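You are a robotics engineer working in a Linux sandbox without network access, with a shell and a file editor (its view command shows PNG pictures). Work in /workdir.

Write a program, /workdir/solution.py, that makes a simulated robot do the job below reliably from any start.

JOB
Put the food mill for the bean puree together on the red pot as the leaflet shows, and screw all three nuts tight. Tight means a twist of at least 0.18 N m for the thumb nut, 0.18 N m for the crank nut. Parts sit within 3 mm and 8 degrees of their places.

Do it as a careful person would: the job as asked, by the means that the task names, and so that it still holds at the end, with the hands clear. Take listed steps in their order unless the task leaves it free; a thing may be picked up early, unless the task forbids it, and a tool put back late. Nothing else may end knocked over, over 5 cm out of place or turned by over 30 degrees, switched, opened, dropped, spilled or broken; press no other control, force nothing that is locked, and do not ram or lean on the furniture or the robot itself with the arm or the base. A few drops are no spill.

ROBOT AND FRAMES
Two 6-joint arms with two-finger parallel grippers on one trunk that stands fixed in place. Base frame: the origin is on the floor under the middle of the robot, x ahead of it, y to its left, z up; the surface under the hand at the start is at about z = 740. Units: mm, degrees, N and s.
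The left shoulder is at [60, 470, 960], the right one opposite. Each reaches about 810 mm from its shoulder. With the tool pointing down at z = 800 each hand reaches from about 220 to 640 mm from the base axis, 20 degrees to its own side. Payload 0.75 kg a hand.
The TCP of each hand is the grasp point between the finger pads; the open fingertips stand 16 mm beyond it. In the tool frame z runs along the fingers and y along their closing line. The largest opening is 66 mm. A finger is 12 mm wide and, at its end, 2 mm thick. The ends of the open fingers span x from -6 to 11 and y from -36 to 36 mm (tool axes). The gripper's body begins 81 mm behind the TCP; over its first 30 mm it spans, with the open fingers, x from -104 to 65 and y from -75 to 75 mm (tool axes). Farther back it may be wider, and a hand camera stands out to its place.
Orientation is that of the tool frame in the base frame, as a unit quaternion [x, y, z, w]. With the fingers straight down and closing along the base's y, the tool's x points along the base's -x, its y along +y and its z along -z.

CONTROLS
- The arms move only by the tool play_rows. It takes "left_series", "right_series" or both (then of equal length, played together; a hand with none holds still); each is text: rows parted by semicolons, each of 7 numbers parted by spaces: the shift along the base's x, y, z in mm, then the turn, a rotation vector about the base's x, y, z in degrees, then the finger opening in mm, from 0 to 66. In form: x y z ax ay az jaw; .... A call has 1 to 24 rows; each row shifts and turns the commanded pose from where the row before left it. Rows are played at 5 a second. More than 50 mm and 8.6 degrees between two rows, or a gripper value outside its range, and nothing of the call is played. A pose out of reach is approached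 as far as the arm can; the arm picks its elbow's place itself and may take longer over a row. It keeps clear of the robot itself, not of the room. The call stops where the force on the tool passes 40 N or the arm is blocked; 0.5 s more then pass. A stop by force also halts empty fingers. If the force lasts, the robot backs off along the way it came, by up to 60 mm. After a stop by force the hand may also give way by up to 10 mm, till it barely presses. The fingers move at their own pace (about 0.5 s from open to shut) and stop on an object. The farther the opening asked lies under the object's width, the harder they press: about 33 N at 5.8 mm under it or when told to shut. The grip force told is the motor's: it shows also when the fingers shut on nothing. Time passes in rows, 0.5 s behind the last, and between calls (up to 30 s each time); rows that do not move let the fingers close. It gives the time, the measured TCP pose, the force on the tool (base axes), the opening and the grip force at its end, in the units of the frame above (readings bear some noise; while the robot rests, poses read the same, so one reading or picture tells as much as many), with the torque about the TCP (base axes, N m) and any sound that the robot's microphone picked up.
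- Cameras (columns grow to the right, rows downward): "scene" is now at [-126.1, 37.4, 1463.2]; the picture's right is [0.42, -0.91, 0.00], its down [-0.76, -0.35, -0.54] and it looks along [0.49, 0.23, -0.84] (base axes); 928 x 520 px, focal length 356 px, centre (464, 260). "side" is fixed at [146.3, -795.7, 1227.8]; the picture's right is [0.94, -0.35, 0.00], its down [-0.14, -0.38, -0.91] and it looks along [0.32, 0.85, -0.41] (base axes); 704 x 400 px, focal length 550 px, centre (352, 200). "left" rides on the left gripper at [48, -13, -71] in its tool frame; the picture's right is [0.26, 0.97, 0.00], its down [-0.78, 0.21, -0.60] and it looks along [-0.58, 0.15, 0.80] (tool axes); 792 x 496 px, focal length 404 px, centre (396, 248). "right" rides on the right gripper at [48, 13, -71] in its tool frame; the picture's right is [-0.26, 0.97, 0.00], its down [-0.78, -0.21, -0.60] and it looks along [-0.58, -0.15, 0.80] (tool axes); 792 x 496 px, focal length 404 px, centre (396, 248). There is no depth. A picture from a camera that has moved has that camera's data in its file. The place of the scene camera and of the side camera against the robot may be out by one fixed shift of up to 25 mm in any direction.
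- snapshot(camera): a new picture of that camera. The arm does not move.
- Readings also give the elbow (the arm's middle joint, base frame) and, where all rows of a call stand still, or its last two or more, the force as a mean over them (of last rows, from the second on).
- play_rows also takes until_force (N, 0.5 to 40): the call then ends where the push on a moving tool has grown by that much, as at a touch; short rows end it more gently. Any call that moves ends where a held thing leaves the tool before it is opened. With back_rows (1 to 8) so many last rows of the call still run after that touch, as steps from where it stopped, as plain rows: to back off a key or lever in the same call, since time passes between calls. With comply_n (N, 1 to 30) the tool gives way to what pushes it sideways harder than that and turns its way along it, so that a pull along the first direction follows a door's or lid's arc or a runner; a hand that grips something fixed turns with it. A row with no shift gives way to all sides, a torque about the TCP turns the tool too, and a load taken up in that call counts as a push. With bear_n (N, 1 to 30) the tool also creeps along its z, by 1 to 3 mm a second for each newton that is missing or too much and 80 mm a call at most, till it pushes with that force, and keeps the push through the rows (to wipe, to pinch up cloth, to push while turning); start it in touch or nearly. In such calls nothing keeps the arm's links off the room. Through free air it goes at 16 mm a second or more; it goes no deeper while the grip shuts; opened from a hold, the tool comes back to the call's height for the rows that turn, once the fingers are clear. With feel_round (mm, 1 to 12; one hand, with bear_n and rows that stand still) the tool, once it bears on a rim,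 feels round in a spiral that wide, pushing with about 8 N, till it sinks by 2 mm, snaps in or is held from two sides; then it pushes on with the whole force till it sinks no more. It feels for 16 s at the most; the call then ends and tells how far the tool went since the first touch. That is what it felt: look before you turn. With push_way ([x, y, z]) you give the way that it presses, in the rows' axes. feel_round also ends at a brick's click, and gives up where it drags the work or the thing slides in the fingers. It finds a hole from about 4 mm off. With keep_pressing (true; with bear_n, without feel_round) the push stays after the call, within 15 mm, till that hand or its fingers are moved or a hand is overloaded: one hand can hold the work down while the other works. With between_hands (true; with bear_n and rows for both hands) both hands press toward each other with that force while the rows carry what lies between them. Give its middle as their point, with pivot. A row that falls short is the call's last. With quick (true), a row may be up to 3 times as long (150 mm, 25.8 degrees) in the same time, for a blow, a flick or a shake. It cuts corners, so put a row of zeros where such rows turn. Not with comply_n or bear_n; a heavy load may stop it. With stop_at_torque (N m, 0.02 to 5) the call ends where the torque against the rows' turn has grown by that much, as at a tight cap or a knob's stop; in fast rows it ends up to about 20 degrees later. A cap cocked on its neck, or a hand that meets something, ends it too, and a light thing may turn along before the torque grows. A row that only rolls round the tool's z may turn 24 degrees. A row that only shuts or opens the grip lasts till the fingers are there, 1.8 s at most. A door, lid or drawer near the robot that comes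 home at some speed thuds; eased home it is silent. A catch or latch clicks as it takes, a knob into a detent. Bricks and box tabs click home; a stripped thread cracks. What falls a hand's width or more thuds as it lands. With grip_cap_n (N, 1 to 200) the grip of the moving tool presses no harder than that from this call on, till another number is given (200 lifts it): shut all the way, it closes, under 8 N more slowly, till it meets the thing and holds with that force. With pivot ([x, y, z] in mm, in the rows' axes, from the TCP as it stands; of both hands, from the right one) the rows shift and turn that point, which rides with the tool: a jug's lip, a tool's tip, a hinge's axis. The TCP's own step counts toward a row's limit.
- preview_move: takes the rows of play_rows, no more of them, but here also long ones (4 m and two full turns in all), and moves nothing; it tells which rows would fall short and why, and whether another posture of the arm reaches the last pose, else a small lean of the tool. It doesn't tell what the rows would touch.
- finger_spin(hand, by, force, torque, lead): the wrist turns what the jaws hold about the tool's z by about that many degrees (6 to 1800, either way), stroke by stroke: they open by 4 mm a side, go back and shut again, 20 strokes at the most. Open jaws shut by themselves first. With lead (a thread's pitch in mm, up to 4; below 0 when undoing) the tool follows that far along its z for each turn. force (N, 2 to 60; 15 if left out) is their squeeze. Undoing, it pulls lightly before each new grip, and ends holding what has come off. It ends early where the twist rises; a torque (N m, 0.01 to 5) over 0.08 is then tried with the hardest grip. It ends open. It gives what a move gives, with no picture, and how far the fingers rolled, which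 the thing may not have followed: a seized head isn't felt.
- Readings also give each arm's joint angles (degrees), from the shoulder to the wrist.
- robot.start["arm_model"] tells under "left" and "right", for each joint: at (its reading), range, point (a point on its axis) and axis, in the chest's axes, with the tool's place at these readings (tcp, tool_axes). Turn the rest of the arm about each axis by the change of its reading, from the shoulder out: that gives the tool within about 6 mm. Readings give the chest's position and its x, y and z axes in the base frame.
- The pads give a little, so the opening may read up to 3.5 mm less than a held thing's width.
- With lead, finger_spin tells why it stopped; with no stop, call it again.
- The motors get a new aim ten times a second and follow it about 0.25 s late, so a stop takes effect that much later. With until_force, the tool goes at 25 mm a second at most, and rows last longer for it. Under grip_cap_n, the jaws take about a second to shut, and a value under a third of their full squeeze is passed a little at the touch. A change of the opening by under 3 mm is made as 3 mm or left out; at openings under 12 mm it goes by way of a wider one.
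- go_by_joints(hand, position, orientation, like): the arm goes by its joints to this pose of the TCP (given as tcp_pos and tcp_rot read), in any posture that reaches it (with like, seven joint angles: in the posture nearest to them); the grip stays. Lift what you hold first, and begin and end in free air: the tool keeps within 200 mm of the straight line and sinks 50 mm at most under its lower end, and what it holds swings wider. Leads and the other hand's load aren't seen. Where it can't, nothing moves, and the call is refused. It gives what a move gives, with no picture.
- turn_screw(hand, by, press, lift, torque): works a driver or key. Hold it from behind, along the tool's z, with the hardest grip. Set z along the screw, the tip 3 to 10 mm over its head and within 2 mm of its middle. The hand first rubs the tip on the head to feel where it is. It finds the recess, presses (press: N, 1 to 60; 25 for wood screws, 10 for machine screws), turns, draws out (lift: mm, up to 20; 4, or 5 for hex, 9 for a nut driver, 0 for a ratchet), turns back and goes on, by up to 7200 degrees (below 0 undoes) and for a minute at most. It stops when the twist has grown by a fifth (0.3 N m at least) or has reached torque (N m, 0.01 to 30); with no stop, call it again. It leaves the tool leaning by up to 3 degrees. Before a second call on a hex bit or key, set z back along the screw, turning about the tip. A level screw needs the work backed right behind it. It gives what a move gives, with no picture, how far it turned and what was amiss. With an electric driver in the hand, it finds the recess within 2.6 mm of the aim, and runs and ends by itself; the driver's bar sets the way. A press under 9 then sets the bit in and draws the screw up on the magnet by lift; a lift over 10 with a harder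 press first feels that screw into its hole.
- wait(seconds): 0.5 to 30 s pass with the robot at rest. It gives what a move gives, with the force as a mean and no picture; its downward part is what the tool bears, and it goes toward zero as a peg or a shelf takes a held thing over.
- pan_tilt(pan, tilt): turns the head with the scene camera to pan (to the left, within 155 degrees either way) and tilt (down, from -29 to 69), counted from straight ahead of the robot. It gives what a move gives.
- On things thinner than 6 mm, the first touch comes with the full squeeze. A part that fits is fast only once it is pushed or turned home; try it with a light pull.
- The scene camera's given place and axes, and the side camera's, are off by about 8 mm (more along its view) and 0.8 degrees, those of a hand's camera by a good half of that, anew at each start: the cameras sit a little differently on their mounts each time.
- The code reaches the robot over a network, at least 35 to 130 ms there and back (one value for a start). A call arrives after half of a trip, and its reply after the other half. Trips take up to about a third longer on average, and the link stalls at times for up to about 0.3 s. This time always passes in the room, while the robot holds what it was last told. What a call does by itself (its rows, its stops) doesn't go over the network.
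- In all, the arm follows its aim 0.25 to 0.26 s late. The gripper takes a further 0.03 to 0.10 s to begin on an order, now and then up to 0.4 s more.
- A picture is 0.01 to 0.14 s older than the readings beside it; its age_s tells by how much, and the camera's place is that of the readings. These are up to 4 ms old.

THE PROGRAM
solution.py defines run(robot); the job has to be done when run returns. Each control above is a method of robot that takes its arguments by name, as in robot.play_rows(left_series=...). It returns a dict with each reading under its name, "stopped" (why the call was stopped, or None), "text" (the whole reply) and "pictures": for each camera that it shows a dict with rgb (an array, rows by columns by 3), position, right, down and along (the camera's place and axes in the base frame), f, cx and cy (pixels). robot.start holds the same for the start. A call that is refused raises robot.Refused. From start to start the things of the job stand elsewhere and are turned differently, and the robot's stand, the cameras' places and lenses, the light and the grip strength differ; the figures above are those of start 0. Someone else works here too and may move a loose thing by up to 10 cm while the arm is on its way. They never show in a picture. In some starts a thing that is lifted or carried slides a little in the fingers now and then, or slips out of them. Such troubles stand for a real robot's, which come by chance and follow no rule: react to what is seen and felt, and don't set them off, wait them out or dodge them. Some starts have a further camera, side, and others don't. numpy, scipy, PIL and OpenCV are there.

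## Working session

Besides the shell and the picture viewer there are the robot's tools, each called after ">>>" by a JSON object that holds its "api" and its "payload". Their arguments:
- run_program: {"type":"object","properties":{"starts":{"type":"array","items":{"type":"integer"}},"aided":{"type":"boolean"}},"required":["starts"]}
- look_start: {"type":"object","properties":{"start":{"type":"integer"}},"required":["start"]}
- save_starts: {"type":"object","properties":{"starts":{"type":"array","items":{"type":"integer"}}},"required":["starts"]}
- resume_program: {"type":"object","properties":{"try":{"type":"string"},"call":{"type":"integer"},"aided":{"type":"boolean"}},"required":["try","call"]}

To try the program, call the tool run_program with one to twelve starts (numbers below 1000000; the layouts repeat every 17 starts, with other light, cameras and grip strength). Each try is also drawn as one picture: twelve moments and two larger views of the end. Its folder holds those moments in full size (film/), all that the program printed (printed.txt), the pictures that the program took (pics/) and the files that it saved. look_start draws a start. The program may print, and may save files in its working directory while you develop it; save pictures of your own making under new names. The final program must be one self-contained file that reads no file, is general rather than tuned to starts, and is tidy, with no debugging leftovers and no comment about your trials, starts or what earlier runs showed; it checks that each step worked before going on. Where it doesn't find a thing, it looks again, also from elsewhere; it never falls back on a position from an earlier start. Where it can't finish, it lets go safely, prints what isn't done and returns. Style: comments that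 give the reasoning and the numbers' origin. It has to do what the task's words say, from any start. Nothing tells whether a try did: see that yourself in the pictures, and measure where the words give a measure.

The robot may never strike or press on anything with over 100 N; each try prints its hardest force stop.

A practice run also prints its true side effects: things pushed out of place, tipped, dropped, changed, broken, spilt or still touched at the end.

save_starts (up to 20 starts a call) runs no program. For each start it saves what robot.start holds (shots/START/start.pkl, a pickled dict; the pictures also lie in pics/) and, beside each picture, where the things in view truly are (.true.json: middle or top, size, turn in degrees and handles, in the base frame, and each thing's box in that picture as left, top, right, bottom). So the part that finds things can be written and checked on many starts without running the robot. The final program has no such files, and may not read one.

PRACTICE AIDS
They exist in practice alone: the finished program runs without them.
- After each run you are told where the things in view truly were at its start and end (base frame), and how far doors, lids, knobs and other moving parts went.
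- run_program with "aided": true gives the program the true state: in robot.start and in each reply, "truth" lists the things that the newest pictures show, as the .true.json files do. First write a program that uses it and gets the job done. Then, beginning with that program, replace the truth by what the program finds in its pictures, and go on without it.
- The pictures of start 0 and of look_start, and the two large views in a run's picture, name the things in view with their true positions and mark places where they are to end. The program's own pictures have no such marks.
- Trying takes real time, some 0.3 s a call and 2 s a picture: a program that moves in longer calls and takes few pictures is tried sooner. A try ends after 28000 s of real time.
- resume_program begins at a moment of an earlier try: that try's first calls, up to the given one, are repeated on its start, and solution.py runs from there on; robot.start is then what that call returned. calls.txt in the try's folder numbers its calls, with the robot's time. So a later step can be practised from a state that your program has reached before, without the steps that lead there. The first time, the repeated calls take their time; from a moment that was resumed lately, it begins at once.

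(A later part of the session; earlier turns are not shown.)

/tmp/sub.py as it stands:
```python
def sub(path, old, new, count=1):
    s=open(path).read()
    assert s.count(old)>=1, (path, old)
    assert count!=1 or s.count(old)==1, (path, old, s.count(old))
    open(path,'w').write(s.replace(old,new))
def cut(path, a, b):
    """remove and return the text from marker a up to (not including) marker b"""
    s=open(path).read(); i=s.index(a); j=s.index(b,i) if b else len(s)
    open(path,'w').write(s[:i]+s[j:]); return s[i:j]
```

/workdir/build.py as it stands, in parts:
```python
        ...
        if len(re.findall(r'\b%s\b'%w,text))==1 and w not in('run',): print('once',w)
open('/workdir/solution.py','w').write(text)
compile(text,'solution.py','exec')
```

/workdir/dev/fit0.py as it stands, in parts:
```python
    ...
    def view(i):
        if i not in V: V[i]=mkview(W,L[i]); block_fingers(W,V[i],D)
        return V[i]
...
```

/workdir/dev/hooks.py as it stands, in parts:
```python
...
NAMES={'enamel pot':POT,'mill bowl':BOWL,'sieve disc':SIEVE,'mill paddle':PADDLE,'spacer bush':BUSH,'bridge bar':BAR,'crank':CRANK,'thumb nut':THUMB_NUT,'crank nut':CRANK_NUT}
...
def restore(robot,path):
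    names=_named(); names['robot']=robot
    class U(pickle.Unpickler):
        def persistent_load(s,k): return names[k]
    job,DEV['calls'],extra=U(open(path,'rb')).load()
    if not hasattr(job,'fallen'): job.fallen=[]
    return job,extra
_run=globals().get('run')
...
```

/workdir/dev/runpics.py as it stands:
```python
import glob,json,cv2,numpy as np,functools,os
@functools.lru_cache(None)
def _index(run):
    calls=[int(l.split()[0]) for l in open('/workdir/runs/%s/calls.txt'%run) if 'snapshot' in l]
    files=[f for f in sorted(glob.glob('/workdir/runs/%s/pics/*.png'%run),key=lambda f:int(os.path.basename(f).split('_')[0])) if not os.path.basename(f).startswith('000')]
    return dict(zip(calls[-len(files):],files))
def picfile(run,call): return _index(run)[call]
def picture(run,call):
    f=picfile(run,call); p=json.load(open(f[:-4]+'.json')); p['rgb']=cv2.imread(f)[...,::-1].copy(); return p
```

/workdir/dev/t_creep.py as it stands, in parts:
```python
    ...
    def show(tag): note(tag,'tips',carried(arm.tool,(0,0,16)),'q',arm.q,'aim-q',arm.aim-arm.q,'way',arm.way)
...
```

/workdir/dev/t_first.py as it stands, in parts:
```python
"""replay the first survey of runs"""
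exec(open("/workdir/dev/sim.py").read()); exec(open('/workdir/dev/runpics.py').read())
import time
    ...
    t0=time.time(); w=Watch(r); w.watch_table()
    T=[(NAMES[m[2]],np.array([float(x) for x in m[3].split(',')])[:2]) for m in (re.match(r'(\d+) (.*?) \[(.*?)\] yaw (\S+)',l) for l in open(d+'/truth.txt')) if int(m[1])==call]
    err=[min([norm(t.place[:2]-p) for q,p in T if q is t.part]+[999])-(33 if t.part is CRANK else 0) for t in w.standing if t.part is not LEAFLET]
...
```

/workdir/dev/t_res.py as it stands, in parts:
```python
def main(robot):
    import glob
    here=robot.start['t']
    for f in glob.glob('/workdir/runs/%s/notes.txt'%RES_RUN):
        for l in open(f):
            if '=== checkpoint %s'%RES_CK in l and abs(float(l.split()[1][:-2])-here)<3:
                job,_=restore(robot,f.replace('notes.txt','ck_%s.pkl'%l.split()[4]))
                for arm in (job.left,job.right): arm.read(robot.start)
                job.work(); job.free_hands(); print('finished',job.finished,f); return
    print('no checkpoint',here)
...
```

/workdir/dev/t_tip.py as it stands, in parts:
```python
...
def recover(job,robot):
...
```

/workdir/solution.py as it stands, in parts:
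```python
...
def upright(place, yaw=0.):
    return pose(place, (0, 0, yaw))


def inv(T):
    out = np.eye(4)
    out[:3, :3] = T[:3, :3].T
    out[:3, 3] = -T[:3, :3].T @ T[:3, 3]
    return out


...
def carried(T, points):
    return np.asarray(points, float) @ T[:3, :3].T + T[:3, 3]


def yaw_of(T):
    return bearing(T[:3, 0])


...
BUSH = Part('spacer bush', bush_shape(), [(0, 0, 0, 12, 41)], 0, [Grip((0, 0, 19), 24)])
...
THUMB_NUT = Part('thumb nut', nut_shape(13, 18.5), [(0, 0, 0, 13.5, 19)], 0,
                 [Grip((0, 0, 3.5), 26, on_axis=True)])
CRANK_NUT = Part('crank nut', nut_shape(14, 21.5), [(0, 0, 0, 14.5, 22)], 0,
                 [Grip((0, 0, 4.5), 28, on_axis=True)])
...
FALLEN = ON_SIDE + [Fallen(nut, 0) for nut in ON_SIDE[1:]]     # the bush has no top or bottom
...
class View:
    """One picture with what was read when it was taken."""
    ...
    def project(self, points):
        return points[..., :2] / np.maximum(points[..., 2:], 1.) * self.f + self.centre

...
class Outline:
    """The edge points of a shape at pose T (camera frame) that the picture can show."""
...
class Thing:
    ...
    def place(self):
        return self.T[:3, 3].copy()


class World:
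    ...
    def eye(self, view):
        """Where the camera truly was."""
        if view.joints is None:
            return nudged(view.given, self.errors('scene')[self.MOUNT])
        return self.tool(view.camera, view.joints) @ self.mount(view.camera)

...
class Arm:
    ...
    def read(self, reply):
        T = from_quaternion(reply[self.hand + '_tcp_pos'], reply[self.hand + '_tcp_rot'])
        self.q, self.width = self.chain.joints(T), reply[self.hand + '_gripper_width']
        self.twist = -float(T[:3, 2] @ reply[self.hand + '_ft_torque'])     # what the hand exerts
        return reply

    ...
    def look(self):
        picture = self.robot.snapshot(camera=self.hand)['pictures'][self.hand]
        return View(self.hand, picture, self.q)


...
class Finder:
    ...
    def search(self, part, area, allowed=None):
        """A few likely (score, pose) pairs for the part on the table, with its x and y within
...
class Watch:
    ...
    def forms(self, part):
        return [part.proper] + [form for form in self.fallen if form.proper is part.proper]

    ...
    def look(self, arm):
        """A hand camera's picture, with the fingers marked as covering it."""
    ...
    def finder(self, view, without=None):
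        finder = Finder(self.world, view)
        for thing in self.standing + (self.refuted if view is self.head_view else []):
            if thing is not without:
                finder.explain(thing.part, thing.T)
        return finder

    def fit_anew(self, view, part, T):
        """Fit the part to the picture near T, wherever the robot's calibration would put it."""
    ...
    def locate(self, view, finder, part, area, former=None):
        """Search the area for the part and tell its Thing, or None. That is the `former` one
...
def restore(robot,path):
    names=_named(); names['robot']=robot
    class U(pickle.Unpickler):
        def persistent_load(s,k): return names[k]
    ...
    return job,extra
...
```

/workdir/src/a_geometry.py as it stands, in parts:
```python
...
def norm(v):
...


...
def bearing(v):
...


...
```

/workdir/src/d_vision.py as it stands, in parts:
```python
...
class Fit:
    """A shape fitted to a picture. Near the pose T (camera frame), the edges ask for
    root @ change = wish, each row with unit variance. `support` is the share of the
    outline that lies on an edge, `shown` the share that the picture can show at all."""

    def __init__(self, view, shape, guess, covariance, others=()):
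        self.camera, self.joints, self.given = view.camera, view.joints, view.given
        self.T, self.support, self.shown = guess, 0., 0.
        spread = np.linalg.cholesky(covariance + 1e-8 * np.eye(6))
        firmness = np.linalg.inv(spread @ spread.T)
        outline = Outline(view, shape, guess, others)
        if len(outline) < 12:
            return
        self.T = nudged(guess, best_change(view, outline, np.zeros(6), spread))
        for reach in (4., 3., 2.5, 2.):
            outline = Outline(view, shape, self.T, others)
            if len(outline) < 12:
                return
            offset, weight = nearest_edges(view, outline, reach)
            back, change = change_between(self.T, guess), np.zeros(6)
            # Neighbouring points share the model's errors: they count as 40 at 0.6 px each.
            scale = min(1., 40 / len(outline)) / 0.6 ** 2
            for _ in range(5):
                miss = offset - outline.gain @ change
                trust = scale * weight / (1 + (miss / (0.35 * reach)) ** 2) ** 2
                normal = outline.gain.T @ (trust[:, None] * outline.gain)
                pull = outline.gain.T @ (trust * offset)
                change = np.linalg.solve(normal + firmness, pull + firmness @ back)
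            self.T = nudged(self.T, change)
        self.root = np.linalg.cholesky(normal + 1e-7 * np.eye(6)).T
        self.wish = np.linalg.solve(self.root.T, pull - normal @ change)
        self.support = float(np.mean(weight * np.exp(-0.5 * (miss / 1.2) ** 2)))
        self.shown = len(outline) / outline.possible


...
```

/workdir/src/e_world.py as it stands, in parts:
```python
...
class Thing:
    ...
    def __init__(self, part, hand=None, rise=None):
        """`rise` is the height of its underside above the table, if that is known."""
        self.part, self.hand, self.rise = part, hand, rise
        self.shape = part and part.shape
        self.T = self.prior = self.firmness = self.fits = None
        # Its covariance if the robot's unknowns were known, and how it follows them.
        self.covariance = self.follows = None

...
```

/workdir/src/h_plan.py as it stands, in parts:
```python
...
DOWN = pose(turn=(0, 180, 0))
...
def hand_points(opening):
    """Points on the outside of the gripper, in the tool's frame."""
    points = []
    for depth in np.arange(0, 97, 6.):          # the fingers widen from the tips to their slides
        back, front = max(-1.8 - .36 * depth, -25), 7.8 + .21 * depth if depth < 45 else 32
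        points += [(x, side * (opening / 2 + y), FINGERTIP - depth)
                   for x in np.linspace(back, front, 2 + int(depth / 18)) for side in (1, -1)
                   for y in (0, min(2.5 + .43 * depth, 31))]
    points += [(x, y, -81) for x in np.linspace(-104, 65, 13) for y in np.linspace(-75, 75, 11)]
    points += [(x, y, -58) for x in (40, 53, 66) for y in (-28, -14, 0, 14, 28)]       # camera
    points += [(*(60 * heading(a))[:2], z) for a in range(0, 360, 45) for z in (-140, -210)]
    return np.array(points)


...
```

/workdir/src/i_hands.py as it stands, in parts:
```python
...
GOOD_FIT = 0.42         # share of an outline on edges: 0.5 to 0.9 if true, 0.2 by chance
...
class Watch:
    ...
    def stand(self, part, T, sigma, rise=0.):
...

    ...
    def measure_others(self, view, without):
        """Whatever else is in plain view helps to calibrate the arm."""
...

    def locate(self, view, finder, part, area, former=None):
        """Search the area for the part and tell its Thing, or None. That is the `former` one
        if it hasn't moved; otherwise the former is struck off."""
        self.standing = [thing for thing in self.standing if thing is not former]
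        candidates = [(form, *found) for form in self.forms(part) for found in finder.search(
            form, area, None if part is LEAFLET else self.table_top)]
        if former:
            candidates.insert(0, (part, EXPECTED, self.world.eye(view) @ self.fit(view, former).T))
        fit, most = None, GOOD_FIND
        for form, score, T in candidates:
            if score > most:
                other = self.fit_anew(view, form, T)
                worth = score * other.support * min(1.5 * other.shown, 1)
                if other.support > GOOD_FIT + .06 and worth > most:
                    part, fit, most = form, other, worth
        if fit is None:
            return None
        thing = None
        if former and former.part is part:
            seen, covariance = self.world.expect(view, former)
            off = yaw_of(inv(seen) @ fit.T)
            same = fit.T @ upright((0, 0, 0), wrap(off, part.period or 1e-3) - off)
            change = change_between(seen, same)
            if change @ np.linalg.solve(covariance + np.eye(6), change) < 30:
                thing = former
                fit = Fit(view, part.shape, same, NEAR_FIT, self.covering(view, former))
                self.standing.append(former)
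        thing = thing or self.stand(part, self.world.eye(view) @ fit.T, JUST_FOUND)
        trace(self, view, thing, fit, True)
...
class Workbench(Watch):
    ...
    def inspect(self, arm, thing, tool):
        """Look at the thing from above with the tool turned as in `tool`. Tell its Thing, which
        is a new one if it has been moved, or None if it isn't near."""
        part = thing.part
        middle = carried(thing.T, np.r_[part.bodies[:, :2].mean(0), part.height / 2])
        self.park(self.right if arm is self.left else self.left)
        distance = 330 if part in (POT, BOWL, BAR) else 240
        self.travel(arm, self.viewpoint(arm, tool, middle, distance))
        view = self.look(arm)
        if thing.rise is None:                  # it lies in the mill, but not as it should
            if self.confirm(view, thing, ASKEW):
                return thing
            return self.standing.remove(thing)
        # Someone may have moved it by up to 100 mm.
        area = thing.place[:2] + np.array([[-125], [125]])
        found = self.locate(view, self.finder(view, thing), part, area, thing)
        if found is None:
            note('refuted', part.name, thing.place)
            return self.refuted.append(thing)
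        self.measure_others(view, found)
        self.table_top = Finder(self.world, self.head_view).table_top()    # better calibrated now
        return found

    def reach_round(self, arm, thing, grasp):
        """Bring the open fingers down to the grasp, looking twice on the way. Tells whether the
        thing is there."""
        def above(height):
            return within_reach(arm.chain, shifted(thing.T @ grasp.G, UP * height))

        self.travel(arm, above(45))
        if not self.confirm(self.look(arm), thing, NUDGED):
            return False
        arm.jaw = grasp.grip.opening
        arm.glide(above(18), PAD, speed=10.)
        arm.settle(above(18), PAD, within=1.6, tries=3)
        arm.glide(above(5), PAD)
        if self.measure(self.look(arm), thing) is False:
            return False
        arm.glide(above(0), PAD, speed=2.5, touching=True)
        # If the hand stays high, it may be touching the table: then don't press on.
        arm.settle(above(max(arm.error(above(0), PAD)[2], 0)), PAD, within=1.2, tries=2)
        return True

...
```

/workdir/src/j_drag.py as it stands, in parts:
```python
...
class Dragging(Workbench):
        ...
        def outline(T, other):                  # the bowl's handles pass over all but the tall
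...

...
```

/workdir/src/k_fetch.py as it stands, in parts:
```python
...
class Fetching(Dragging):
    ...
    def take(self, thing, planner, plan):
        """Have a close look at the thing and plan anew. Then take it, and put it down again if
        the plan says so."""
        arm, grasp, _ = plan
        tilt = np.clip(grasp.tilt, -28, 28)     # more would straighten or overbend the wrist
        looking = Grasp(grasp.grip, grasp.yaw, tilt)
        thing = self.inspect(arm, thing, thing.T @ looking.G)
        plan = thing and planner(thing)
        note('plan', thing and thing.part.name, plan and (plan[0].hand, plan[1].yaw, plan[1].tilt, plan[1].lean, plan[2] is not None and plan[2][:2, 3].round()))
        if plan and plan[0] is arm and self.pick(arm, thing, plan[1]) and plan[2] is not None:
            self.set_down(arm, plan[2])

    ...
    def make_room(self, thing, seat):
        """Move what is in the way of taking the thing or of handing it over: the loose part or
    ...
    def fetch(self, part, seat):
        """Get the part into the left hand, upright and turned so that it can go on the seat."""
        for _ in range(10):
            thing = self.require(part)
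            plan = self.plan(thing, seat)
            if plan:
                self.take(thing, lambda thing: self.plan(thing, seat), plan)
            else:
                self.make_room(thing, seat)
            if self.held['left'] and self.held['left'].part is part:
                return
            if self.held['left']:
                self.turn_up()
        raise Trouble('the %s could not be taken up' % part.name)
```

View /tmp/a.png

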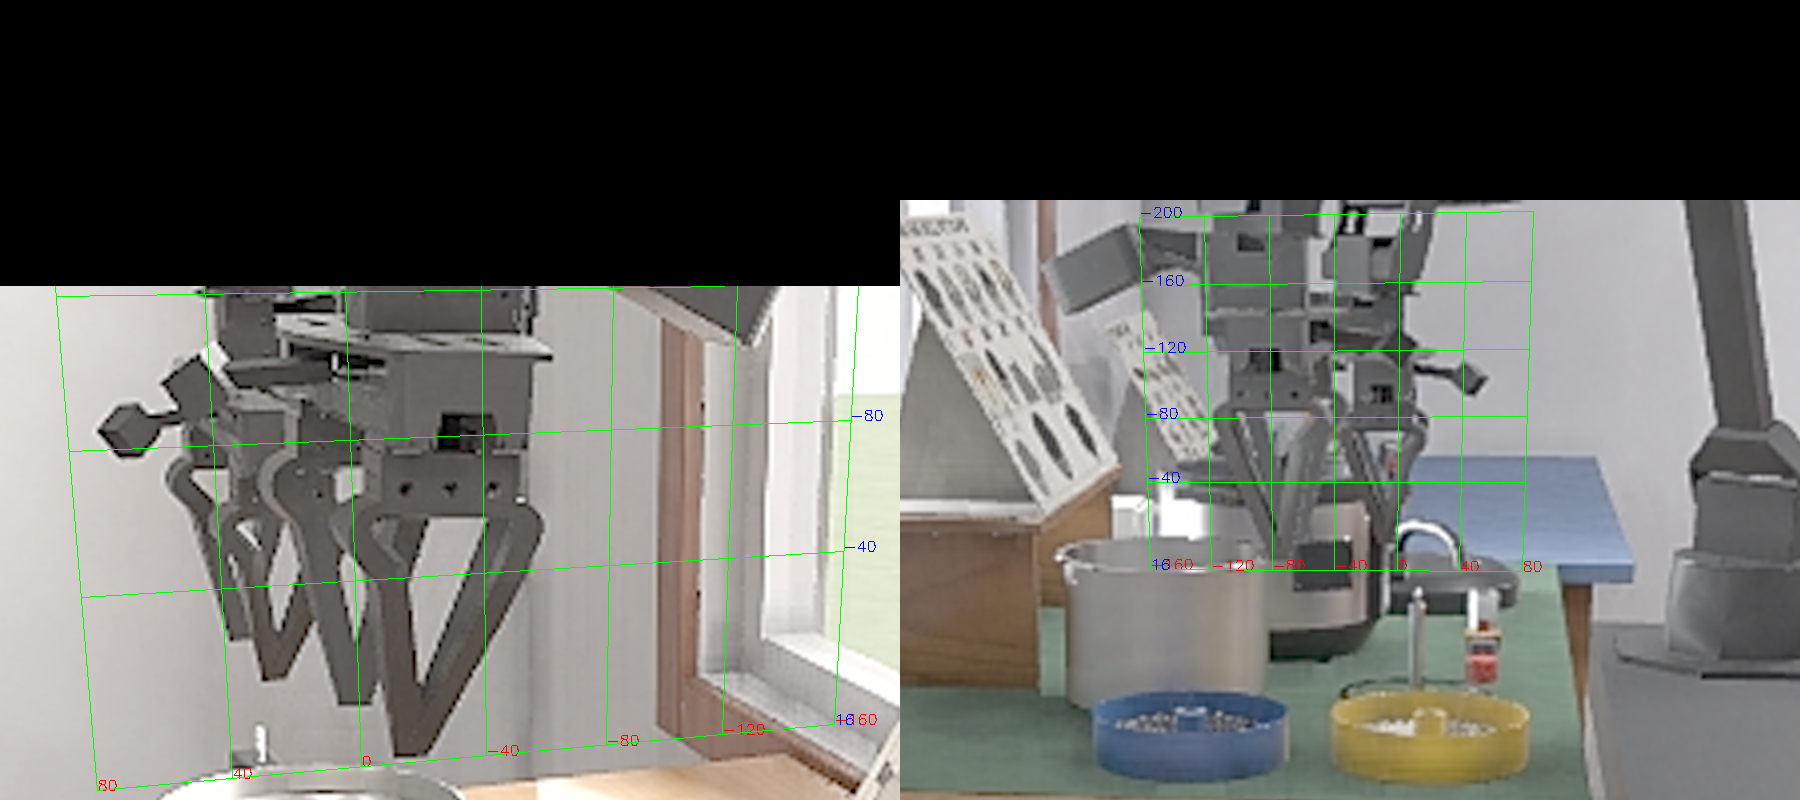

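```bash
cd /workdir; python - <<'EOF'
exec(open('/tmp/sub.py').read())
sub('src/h_plan.py','''    points += [(*(60 *''','''    points += [(x, y, z) for x, z in ((-108, -108), (-122, -133)) for y in (-28, 0, 28)]   # bracket
    points += [(*(60 *''')
EOF
python build.py dev/hooks.py
cat > /tmp/t.py <<'EOF'
exec(open('/workdir/solution.py').read()); exec(open('/workdir/dev/runpics.py').read())
ims=[]
for run,call,P in [('032_start69',50,(311,703,749)),('032_start69',224,(311,703,749)),('032_start69',247,(327,742,749)),('032_start69',272,(327,742,749)),('032_start69',275,(327,742,749)),('032_start68',67,(437,698,749)),('032_start68',48,(437,695,753)),('032_start68',114,(502,630,753)),('032_start69',32,(311,710,753)),('032_start69',75,(404,-86,749)),('032_start68',6,(276,127,749)),('032_start68',268,(338,696,754))]:
    v=View('left',picture(run,call)); c=v.project(carried(inv(v.given),P)).astype(int)
    im=cv2.copyMakeBorder(v.rgb[...,::-1],60,60,60,60,0)[c[1]:c[1]+120,c[0]:c[0]+120]
    im=cv2.resize(im,(400,400),interpolation=cv2.INTER_CUBIC); im=(255*(im/255.)**.7).astype(np.uint8); cv2.putText(im,'%s %d'%(run[-2:],call),(5,25),0,.8,(0,255,0),2); ims.append(im)
cv2.imwrite('/tmp/a.png',np.vstack([np.hstack(ims[i:i+4]) for i in range(0,12,4)]))
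EOF
python /tmp/t.py
```

```text
(no output)
```

View /tmp/a.png

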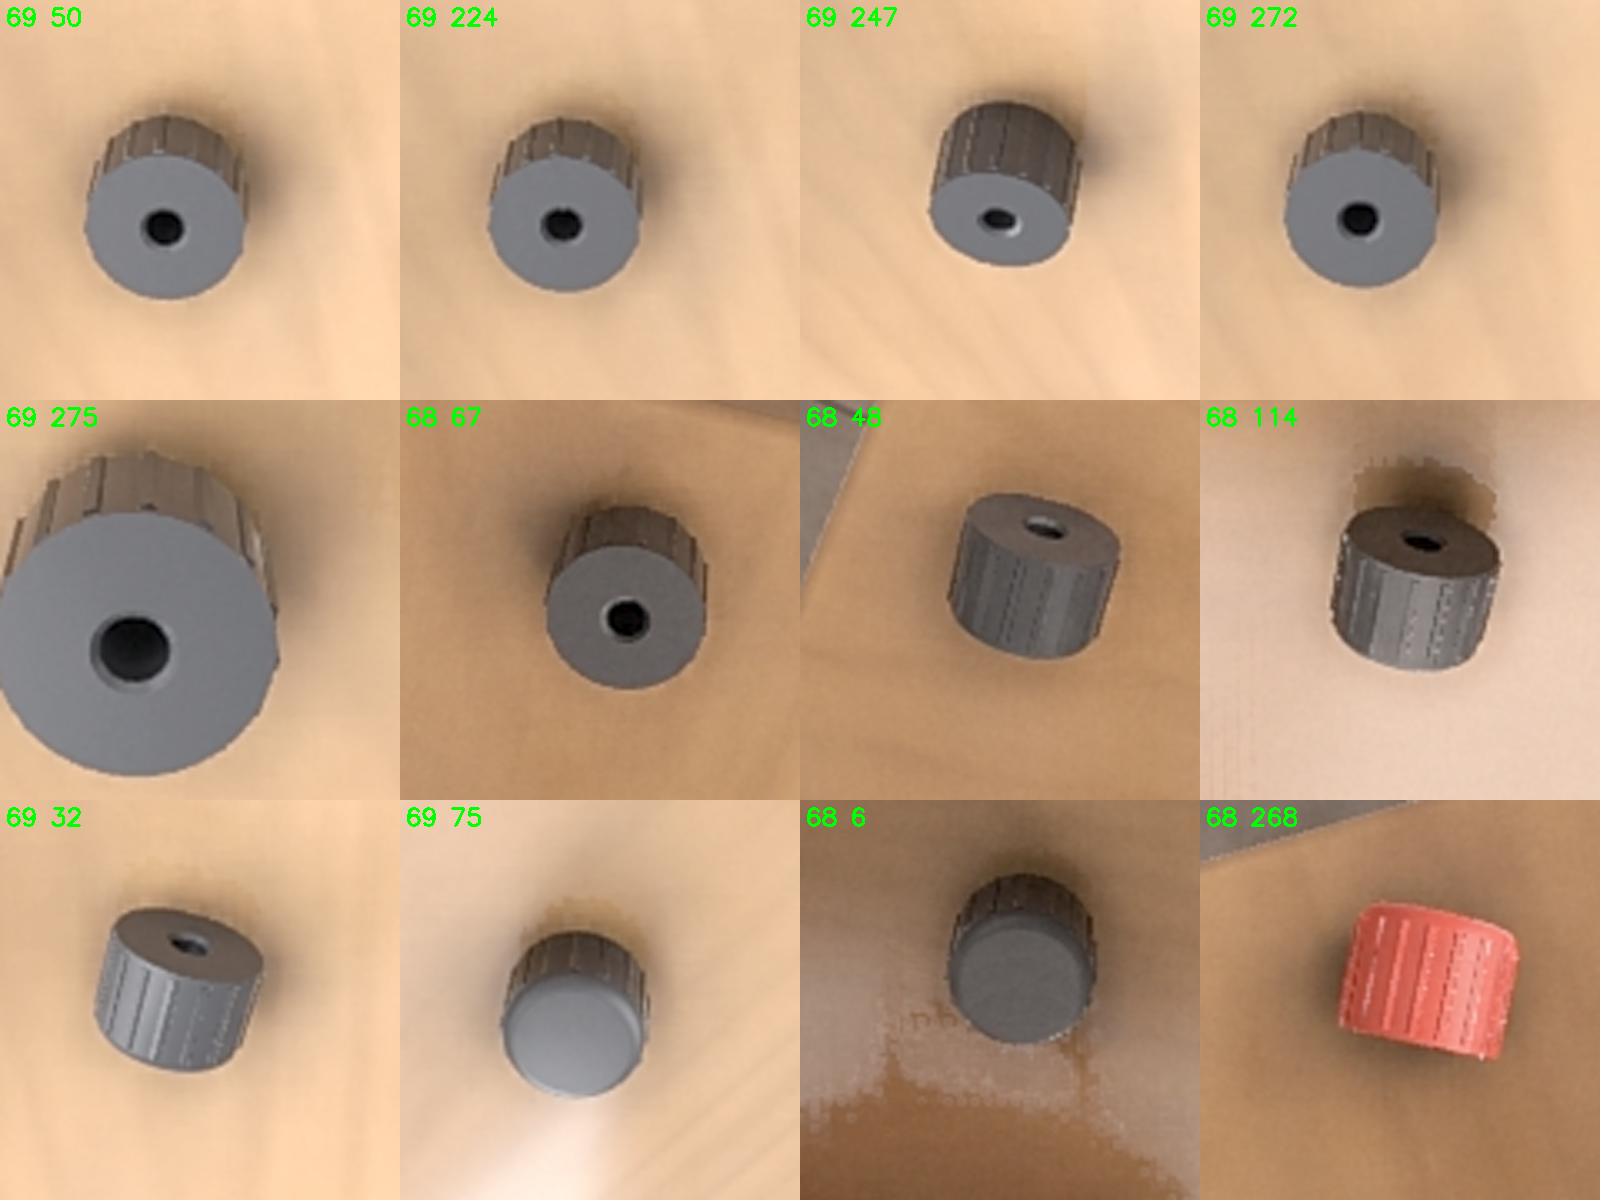

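```bash
cd /workdir; cat > dev/t_forms.py <<'EOF'
import sys
exec(open('/workdir/solution.py').read()); exec(open('/workdir/dev/runpics.py').read())
def note(*a): pass
def trace(*a): pass
TN,CN,BU=THUMB_NUT,CRANK_NUT,BUSH
CASES=[('032_start69',50,TN,'down',(311,703)),('032_start69',224,TN,'down',(311,703)),('032_start69',247,TN,'down',(327,742)),('032_start69',272,TN,'down',(327,742)),('032_start68',67,TN,'down',(437,698)),
('032_start68',48,TN,-169,(437,695)),('032_start68',114,TN,-18,(502,630)),('032_start69',32,TN,76,(311,710)),('032_start69',75,TN,'up',(404,-86)),('032_start68',6,TN,'up',(276,127)),
('032_start68',162,CN,86,(367,709)),('032_start68',244,CN,86,(367,709)),('032_start68',268,CN,None,(338,696)),('032_start68',289,CN,'down',(339,697)),('032_start68',311,CN,None,(296,682)),('032_start68',332,CN,'up',(282,695)),
('032_start69',154,CN,-21,(422,455)),('032_start69',174,CN,'down',(422,468)),('032_start69',294,CN,'down',(422,468)),('032_start69',317,CN,None,(422,470)),('032_start69',339,CN,'up',(420,469)),
('032_start68',89,BU,62,(518,257)),('032_start68',188,BU,62,(518,257)),('032_start68',212,BU,'up',(537,286)),('032_start69',73,BU,78,(270,588)),('032_start69',179,BU,78,(270,588)),('032_start69',201,BU,'up',(236,695))]
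def load(run,call):
    class R: pass
    job,_=restore(R(),'runs/%s/ck_tipped.pkl'%run); job.fallen=FALLEN
    row=[l.split() for l in open('runs/%s/replies.txt'%run) if int(l.split()[0])<call][-1]
    q=np.array([float(x) for x in row[7:14]])[[0,1,3,4,5,6]]; w=float(row[14])
    arm=job.left; arm.q=q; arm.width=w; v=View('left',picture(run,call),q)
    arm.look=lambda: v
    return job,job.look(arm)
if __name__=='__main__':
  for run,call,part,true,P in CASES:
    job,v=load(run,call); area=np.array(P)+np.array([[-60],[60]]); out=[]
    if sys.argv[1:]:
        t0=time.time(); t=job.locate(v,job.finder(v),part,area)
        got=t and ('up' if t.part is part else 'down' if not t.part.period else round(yaw_of(t.T)))
        print(run[-2:],call,part.name,true,'->',got,t and (t.place[:2]-P).round(),'%.1fs'%(time.time()-t0)); continue
    f=job.finder(v)
    for form in job.forms(part):
        score,T=max(f.search(form,area,None),key=lambda c:c[0])
        for turn in ((0,180) if form.period==360 else (0,)):
            fit=job.fit_anew(v,form,T@upright((0,0,0),turn)); o=Outline(v,form.shape,fit.T)
            out.append('%5s sc %.2f sup %.2f ev %3.0f'%('up' if form is part else 'down' if not form.period else round(yaw_of(job.world.eye(v)@fit.T)),score,fit.support,len(o)*(fit.support-.4)))
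    print(run[-2:],call,part.name[:5],'%5s'%true,'|',' |'.join(out),flush=True)
EOF
python dev/t_forms.py
```

```text
69 50 thumb  down |    up sc 0.57 sup 0.74 ev  27 | -119 sc 0.68 sup 0.64 ev  18 |   58 sc 0.68 sup 0.46 ev   7 | down sc 0.46 sup 0.85 ev  47
69 224 thumb  down |    up sc 0.56 sup 0.78 ev  30 | -136 sc 0.70 sup 0.57 ev  12 |   50 sc 0.70 sup 0.49 ev  11 | down sc 0.48 sup 0.86 ev  47
69 247 thumb  down |    up sc 0.59 sup 0.94 ev  41 | -116 sc 0.74 sup 0.81 ev  32 |   64 sc 0.74 sup 0.65 ev  28 | down sc 0.49 sup 0.93 ev  62
69 272 thumb  down |    up sc 0.58 sup 0.77 ev  30 | -117 sc 0.70 sup 0.64 ev  18 |   62 sc 0.70 sup 0.46 ev   7 | down sc 0.51 sup 0.86 ev  47
68 67 thumb  down |    up sc 0.54 sup 0.86 ev  36 |  104 sc 0.66 sup 0.69 ev  22 |  -71 sc 0.66 sup 0.52 ev  14 | down sc 0.50 sup 0.86 ev  47
68 48 thumb  -169 |    up sc 0.64 sup 0.52 ev   9 |   12 sc 0.69 sup 0.85 ev  34 | -169 sc 0.69 sup 0.81 ev  48 | down sc 0.44 sup 0.57 ev  18
68 114 thumb   -18 |    up sc 0.56 sup 0.56 ev  13 |  162 sc 0.72 sup 0.87 ev  35 |  -19 sc 0.72 sup 0.88 ev  56 | down sc 0.44 sup 0.59 ev  19
69 32 thumb    76 |    up sc 0.51 sup 0.59 ev  15 | -105 sc 0.72 sup 0.85 ev  33 |   75 sc 0.72 sup 0.85 ev  53 | down sc 0.43 sup 0.45 ev   5
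69 75 thumb    up |    up sc 0.57 sup 0.85 ev  35 |  117 sc 0.66 sup 0.73 ev  24 |  -59 sc 0.66 sup 0.49 ev  10 | down sc 0.48 sup 0.60 ev  22
68 6 thumb    up |    up sc 0.57 sup 0.86 ev  36 | -175 sc 0.62 sup 0.70 ev  23 |   15 sc 0.62 sup 0.56 ev  19 | down sc 0.45 sup 0.61 ev  22
68 162 crank    86 |    up sc 0.48 sup 0.56 ev  14 |  -96 sc 0.62 sup 0.80 ev  34 |   83 sc 0.62 sup 0.81 ev  53 | down sc 0.40 sup 0.56 ev  18
68 244 crank    86 |    up sc 0.51 sup 0.49 ev   8 |  -95 sc 0.61 sup 0.75 ev  31 |   83 sc 0.61 sup 0.80 ev  52 | down sc 0.42 sup 0.54 ev  16
68 268 crank  None |    up sc 0.49 sup 0.47 ev   3 | -119 sc 0.59 sup 0.86 ev  42 |   62 sc 0.59 sup 0.87 ev  54 | down sc 0.40 sup 0.43 ev   2
68 289 crank  down |    up sc 0.47 sup 0.76 ev  33 | -115 sc 0.55 sup 0.57 ev  15 |   66 sc 0.55 sup 0.44 ev   6 | down sc 0.48 sup 0.80 ev  46
68 311 crank  None |    up sc 0.48 sup 0.32 ev  -7 |  -84 sc 0.60 sup 0.84 ev  39 |   90 sc 0.60 sup 0.57 ev  22 | down sc 0.45 sup 0.30 ev -12
68 332 crank    up |    up sc 0.54 sup 0.64 ev  22 | -169 sc 0.43 sup 0.53 ev  12 |   10 sc 0.43 sup 0.42 ev   3 | down sc 0.49 sup 0.41 ev   1
69 154 crank   -21 |    up sc 0.54 sup 0.58 ev  17 |  161 sc 0.50 sup 0.33 ev  -6 |  -19 sc 0.50 sup 0.82 ev  54 | down sc 0.47 sup 0.43 ev   3
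69 174 crank  down |    up sc 0.49 sup 0.80 ev  37 |  163 sc 0.45 sup 0.42 ev   2 |  -19 sc 0.45 sup 0.38 ev  -2 | down sc 0.44 sup 0.78 ev  43
69 294 crank  down |    up sc 0.51 sup 0.57 ev  16 |   55 sc 0.50 sup 0.44 ev   4 | -140 sc 0.50 sup 0.35 ev  -6 | down sc 0.49 sup 0.68 ev  32
69 317 crank  None |    up sc 0.80 sup 0.75 ev  30 |  162 sc 0.74 sup 0.50 ev   9 |  -29 sc 0.74 sup 0.32 ev -10 | down sc 0.67 sup 0.36 ev  -5
69 339 crank    up |    up sc 0.54 sup 0.76 ev  33 |  146 sc 0.48 sup 0.55 ev  13 |  -36 sc 0.48 sup 0.42 ev   2 | down sc 0.50 sup 0.50 ev  11
68 89 space    62 |    up sc 0.42 sup 0.38 ev  -2 |   61 sc 0.52 sup 0.89 ev  47
68 188 space    62 |    up sc 0.15 sup 0.18 ev -21 |   61 sc 0.33 sup 0.92 ev  51
68 212 space    up |    up sc 0.28 sup 0.79 ev  38 |  160 sc 0.30 sup 0.34 ev  -6
69 73 space    78 |    up sc 0.36 sup 0.36 ev  -4 |   78 sc 0.56 sup 0.82 ev  33
69 179 space    78 |    up sc 0.36 sup 0.42 ev   2 |   78 sc 0.51 sup 0.88 ev  46
69 201 space    up |    up sc 0.74 sup 0.85 ev  43 |  178 sc 0.42 sup 0.34 ev  -5
```

```bash
cd /workdir; python - <<'EOF'
exec(open('/tmp/sub.py').read())
sub('src/d_vision.py','''    outline that lies on an edge, `shown` the share that the picture can show at all."""''','''    outline's `count` points that lie on an edge, `shown` the share that the picture can show."""''')
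sub('src/d_vision.py','''        self.T, self.support, self.shown = guess, 0., 0.''','''        self.T, self.support, self.shown, self.count = guess, 0., 0., 0''')
sub('src/d_vision.py','''        self.shown = len(outline) / outline.possible''','''        self.count, self.shown = len(outline), len(outline) / outline.possible''')
sub('src/i_hands.py','''    def locate(self,''','''    def which_way_up(self, view, part, fit):
        """A nut's outline is much the same however it lies. Tell the form that has the most points
        on edges beyond what a poor fit would have, and its fit."""
        place = (self.world.eye(view) @ fit.T)[:3, 3]
        fits = [(part, fit)] + [(form, self.fit_anew(view, form, upright(place, yaw)))
                                for form in self.forms(part)
                                for yaw in range(0, form.period or 1, 20)]
        return max(fits, key=lambda entry: entry[1].count * (entry[1].support - GOOD_FIT))

    def locate(self,''')
sub('src/i_hands.py','''            return None
        thing = None
''','''            return None
        if view.joints is not None and len(self.forms(part)) > 1:      # the head is too far away
            part, fit = self.which_way_up(view, part, fit)
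        thing = None
''')
sub('src/i_hands.py','''        self.measure_others(view, found)
''','''        found.inspected = True
        self.measure_others(view, found)
''')
sub('src/i_hands.py','''    def reach_round(self,''','''    def look_closer(self, thing):
        """Inspect the thing with the nearer hand; from the side if it is close to the arm's stand."""
        arm = min(self.left, self.right, key=lambda arm: norm(thing.place - arm.chain.shoulder))
        away = (thing.place - arm.chain.shoulder)[:2]
        yaw = bearing(away) + (np.copysign(90, away[1]) if norm(away) < 400 else 0)
        self.inspect(arm, thing, upright((0, 0, 0), yaw) @ DOWN)

    def reach_round(self,''')
sub('src/e_world.py','''        self.shape = part and part.shape
''','''        self.shape, self.inspected = part and part.shape, False
''')
sub('src/k_fetch.py','''            else:
                self.make_room(thing, seat)
''','''            elif thing.inspected or thing.rise is None:
                self.make_room(thing, seat)
            else:                               # move nothing on the head camera's word alone
                self.look_closer(thing)
''')
sub('src/k_fetch.py','''        tilt = np.clip(grasp.tilt, -28, 28)     # more would straighten or overbend the wrist
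''','''        # More tilt straightens the wrist; and seen aslant, a nut's forms are hard to tell apart.
        tilt = 0 if thing.part in FALLEN else min(grasp.tilt, 28)
''')
sub('dev/hooks.py','''    return job,extra''','''    for t in job.standing: t.__dict__.setdefault('inspected',False)
    return job,extra''')
EOF
python build.py dev/hooks.py; python dev/t_forms.py 1
```

```text
69 50 thumb nut down -> down [1. 2.] 4.4s
69 224 thumb nut down -> down [1. 2.] 4.1s
69 247 thumb nut down -> down [-2. -2.] 4.9s
69 272 thumb nut down -> down [1. 0.] 4.1s
68 67 thumb nut down -> down [-3. -1.] 1.8s
68 48 thumb nut -169 -> -170 [-2. -1.] 2.7s
68 114 thumb nut -18 -> -19 [-3. -1.] 2.1s
69 32 thumb nut 76 -> 74 [1. 3.] 2.2s
69 75 thumb nut up -> up [3. 3.] 3.4s
68 6 thumb nut up -> up [-5. -0.] 4.7s
68 162 crank nut 86 -> 83 [-2. -2.] 3.2s
68 244 crank nut 86 -> 83 [-2. -1.] 3.2s
68 268 crank nut None -> 62 [0. 0.] 1.5s
68 289 crank nut down -> down [ 0. -0.] 4.7s
68 311 crank nut None -> -84 [-9.  7.] 4.3s
68 332 crank nut up -> up [-1. -0.] 3.5s
69 154 crank nut -21 -> -19 [2. 3.] 2.4s
69 174 crank nut down -> down [1. 3.] 2.7s
69 294 crank nut down -> down [2. 3.] 2.3s
69 317 crank nut None -> 153 [6. 3.] 2.4s
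69 339 crank nut up -> up [2. 3.] 3.0s
68 89 spacer bush 62 -> 61 [-5. -1.] 1.3s
68 188 spacer bush 62 -> 61 [-5. -0.] 1.2s
68 212 spacer bush up -> up [-4. -1.] 1.7s
69 73 spacer bush 78 -> 78 [1. 1.] 1.3s
69 179 spacer bush 78 -> 78 [1. 4.] 1.3s
69 201 spacer bush up -> up [1. 2.] 0.8s
```

```bash
cd /workdir; cat > dev/t_forms2.py <<'EOF'
import sys,glob,re
exec(open('/tmp/sol_forms.py').read()); exec(open('/workdir/dev/runpics.py').read())
def note(*a): pass
def trace(*a): pass
for d in sorted(glob.glob('runs/027*')+glob.glob('runs/030*')):
    run=d[5:]
    class R: pass
    job,_=restore(R(),sorted(glob.glob(d+'/ck_9_*.pkl'))[0]); job.fallen=FALLEN; job.standing=[]; job.mill=[]
    rows=[l.split() for l in open(d+'/replies.txt')]
    truth=[(int(m[1]),NAMES[m[2]],np.array([float(x) for x in m[3].split(',')]),m[4]) for m in (re.match(r'(\d+) (.*?) \[(.*?)\] yaw \S+ tilt (\S+)',l) for l in open(d+'/truth.txt'))]
    for l in open(d+'/notes.txt'):
        m=re.match(r"\[(\d+) \d+s\] plan (thumb nut|crank nut|spacer bush) \('(\w+)', (\S+), (\S+),",l)
        if not m or run=='030_start72' and int(m[1])>698: continue
        call,part=int(m[1]),NAMES[m[2]]
        hand='left' if 'left' in picfile(run,call) else 'right'; arm=getattr(job,hand)
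        row=[r for r in rows if int(r[0])<call][-1]; k=row.index('L' if hand=='left' else 'R')
        q=np.array([float(x) for x in row[k+4:k+11]])[[0,1,3,4,5,6]]
        arm.q=q; arm.width=float(row[k+11]); v=View(hand,picture(run,call),q); arm.look=lambda: v; v=job.look(arm)
        eye=job.world.eye(v); Ps=[p for c,pt,p,_ in truth if c==call and pt is part and p[2]<800]
        if not Ps: continue
        P=min(Ps,key=lambda p:norm(p-eye[:3,3]))[:2]
        t=job.locate(v,job.finder(v),part,P+np.array([[-40],[40]])); job.standing=[]
        print(run,call,hand,part.name,'tilt',m[5],'->',t and ('up' if t.part is part else 'WRONG %s %d'%(t.part.name,t.part.period)),t and (t.place[:2]-P).round(),flush=True)
EOF
cp solution.py /tmp/sol_forms.py; (OMP_NUM_THREADS=1 nice python dev/t_forms2.py > /tmp/forms2.txt 2>&1 &) ; 
cat >> dev/t_tip.py <<'EOF'
_main=main
def main(robot):
    if robot.start['t']<1: return _main(robot)
    import glob
    for f in glob.glob('/workdir/runs/03[2-9]*/notes.txt'):
        for l in open(f):
            if '=== checkpoint tipped' in l and abs(float(l.split()[1][:-2])-robot.start['t'])<2:
                job,_=restore(robot,f.replace('notes.txt','ck_tipped.pkl'))
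                for arm in (job.left,job.right): arm.read(robot.start)
                return recover(job,robot)
    print('no checkpoint')
EOF
python build.py dev/hooks.py dev/t_tip.py
```

```text
(no output)
```

>>> {"api": "run_program", "payload": {"starts": [68,69,73,76], "aided": true}}

```text
start 68: the program ran to its end; ended at 1035 s after 476 calls; force stops 0; side effects: none; picture: runs/033_start68/film.png
truly, at the start (base frame, mm): enamel pot middle [450.0, 134.0, 782.0], turned -87.0 degrees; mill bowl middle [434.0, 474.0, 790.0], turned -88.0 degrees; sieve disc middle [629.0, -232.0, 749.0], turned 69.0 degrees; mill paddle middle [357.0, -111.0, 792.0], turned 3.0 degrees; spacer bush middle [266.0, 57.0, 761.0], turned -135.0 degrees; bridge bar middle [231.0, 336.0, 745.0], turned -96.0 degrees; crank middle [347.0, -234.0, 763.0], turned -164.0 degrees; thumb nut middle [276.0, 127.0, 749.0], turned -32.0 degrees; thumb nut middle [259.0, -61.0, 749.0], turned 122.0 degrees; crank nut middle [463.0, -113.0, 751.0], turned -59.0 degrees; leaflet middle [739.0, 77.0, 873.0], turned -92.0 degrees
truly, at the end (base frame, mm): enamel pot middle [450.0, 134.0, 782.0], turned -87.0 degrees; mill bowl middle [434.0, 474.0, 790.0], turned -88.0 degrees; sieve disc middle [629.0, -232.0, 749.0], turned 69.0 degrees; mill paddle middle [357.0, -111.0, 792.0], turned 3.0 degrees; spacer bush middle [510.0, 653.0, 761.0], turned -39.0 degrees; bridge bar middle [231.0, 336.0, 745.0], turned -96.0 degrees; crank middle [347.0, -234.0, 763.0], turned -164.0 degrees; thumb nut middle [580.0, 375.0, 749.0], turned -72.0 degrees; thumb nut middle [296.0, 705.0, 749.0], turned 155.0 degrees; crank nut middle [381.0, 694.0, 751.0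], turned -138.0 degrees; rice pan middle [312.0, -614.0, 761.0], turned -90.0 degrees; bean pan middle [510.0, -598.0, 761.0], turned -90.0 degrees; pan rack middle [330.0, -804.0, 796.0], turned -90.0 degrees; small inner pot middle [560.0, -804.0, 810.0], turned -90.0 degrees

start 69: the program ran to its end; ended at 815 s after 391 calls; force stops 0; side effects: none; picture: runs/033_start69/film.png
truly, at the start (base frame, mm): enamel pot middle [386.0, 275.0, 782.0], turned -92.0 degrees; mill bowl middle [500.0, 660.0, 790.0], turned -94.0 degrees; sieve disc middle [647.0, -141.0, 749.0], turned -116.0 degrees; mill paddle middle [380.0, 93.0, 792.0], turned -81.0 degrees; spacer bush middle [418.0, -7.0, 761.0], turned 57.0 degrees; bridge bar middle [298.0, 515.0, 745.0], turned 57.0 degrees; crank middle [242.0, 109.0, 763.0], turned 97.0 degrees; thumb nut middle [256.0, 3.0, 749.0], turned 168.0 degrees; thumb nut middle [404.0, -86.0, 749.0], turned -4.0 degrees; crank nut middle [524.0, -145.0, 751.0], turned -169.0 degrees; leaflet middle [693.0, 178.0, 873.0], turned -80.0 degrees
truly, at the end (base frame, mm): enamel pot middle [386.0, 275.0, 782.0], turned -92.0 degrees; mill bowl middle [500.0, 660.0, 790.0], turned -94.0 degrees; sieve disc middle [647.0, -141.0, 749.0], turned -116.0 degrees; mill paddle middle [380.0, 93.0, 792.0], turned -81.0 degrees; spacer bush middle [251.0, 772.0, 761.0], turned -95.0 degrees; bridge bar middle [298.0, 515.0, 745.0], turned 57.0 degrees; crank middle [242.0, 109.0, 763.0], turned 97.0 degrees; thumb nut middle [284.0, 693.0, 749.0], turned -74.0 degrees; thumb nut middle [380.0, 471.0, 749.0], turned -12.0 degrees; crank nut middle [466.0, 426.0, 751.0], turned -170.0 degrees; rice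 pan middle [312.0, -464.0, 761.0], turned -90.0 degrees; pan rack middle [330.0, -654.0, 796.0], turned -90.0 degrees; bean pan middle [510.0, -448.0, 761.0], turned -90.0 degrees; small inner pot middle [560.0, -654.0, 810.0], turned -90.0 degrees

start 73: the program ran to its end; ended at 902 s after 443 calls; force stops 0; side effects: none; picture: runs/033_start73/film.png
truly, at the start (base frame, mm): enamel pot middle [516.0, 2.0, 782.0], turned -108.0 degrees; mill bowl middle [651.0, 342.0, 790.0], turned -9.0 degrees; sieve disc middle [584.0, -313.0, 749.0], turned -107.0 degrees; mill paddle middle [329.0, -381.0, 792.0], turned -99.0 degrees; spacer bush middle [313.0, -158.0, 761.0], turned 113.0 degrees; bridge bar middle [370.0, 286.0, 745.0], turned -96.0 degrees; crank middle [267.0, 50.0, 763.0], turned 119.0 degrees; thumb nut middle [426.0, -349.0, 749.0], turned 112.0 degrees; thumb nut middle [319.0, -237.0, 749.0], turned -37.0 degrees; crank nut middle [440.0, -171.0, 751.0], turned -50.0 degrees
truly, at the end (base frame, mm): enamel pot middle [516.0, 2.0, 782.0], turned -108.0 degrees; mill bowl middle [651.0, 342.0, 790.0], turned -9.0 degrees; sieve disc middle [584.0, -313.0, 749.0], turned -107.0 degrees; mill paddle middle [329.0, -381.0, 792.0], turned -99.0 degrees; spacer bush middle [297.0, 295.0, 761.0], turned -8.0 degrees; bridge bar middle [370.0, 286.0, 745.0], turned -96.0 degrees; crank middle [267.0, 50.0, 763.0], turned 119.0 degrees; thumb nut middle [468.0, 468.0, 749.0], turned 14.0 degrees; thumb nut middle [442.0, 553.0, 749.0], turned 46.0 degrees; crank nut middle [387.0, 483.0, 751.0], turned 0.0 degrees; rice pan middle [362.0, -764.0, 761.0], turned -90.0 degrees; bean pan middle [560.0, -748.0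, 761.0], turned -90.0 degrees

start 76: the program ran to its end; ended at 722 s after 347 calls; force stops 0; side effects: none; picture: runs/033_start76/film.png
truly, at the start (base frame, mm): enamel pot middle [591.0, 230.0, 782.0], turned -87.0 degrees; mill bowl middle [631.0, 531.0, 790.0], turned -101.0 degrees; sieve disc middle [661.0, -221.0, 749.0], turned -79.0 degrees; mill paddle middle [609.0, -14.0, 792.0], turned 176.0 degrees; spacer bush middle [426.0, -59.0, 761.0], turned 126.0 degrees; bridge bar middle [422.0, 334.0, 745.0], turned -94.0 degrees; crank middle [439.0, 22.0, 763.0], turned 113.0 degrees; thumb nut middle [506.0, -10.0, 749.0], turned -155.0 degrees; thumb nut middle [372.0, -26.0, 749.0], turned 32.0 degrees; crank nut middle [449.0, -265.0, 751.0], turned 0.0 degrees
truly, at the end (base frame, mm): enamel pot middle [591.0, 230.0, 782.0], turned -87.0 degrees; mill bowl middle [631.0, 531.0, 790.0], turned -101.0 degrees; sieve disc middle [661.0, -221.0, 749.0], turned -79.0 degrees; mill paddle middle [609.0, -14.0, 792.0], turned 176.0 degrees; spacer bush middle [437.0, 749.0, 761.0], turned 69.0 degrees; bridge bar middle [422.0, 334.0, 745.0], turned -94.0 degrees; crank middle [439.0, 22.0, 763.0], turned 113.0 degrees; thumb nut middle [514.0, 386.0, 749.0], turned -144.0 degrees; thumb nut middle [428.0, 584.0, 749.0], turned 121.0 degrees; crank nut middle [360.0, 683.0, 751.0], turned -48.0 degrees; rice pan middle [462.0, -514.0, 761.0], turned -90.0 degrees; pan rack middle [480.0, -704.0, 796.0], turned -90.0 degrees; bean pan middle [660.0, -498.0, 761.0], turned -90.0 degrees
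```

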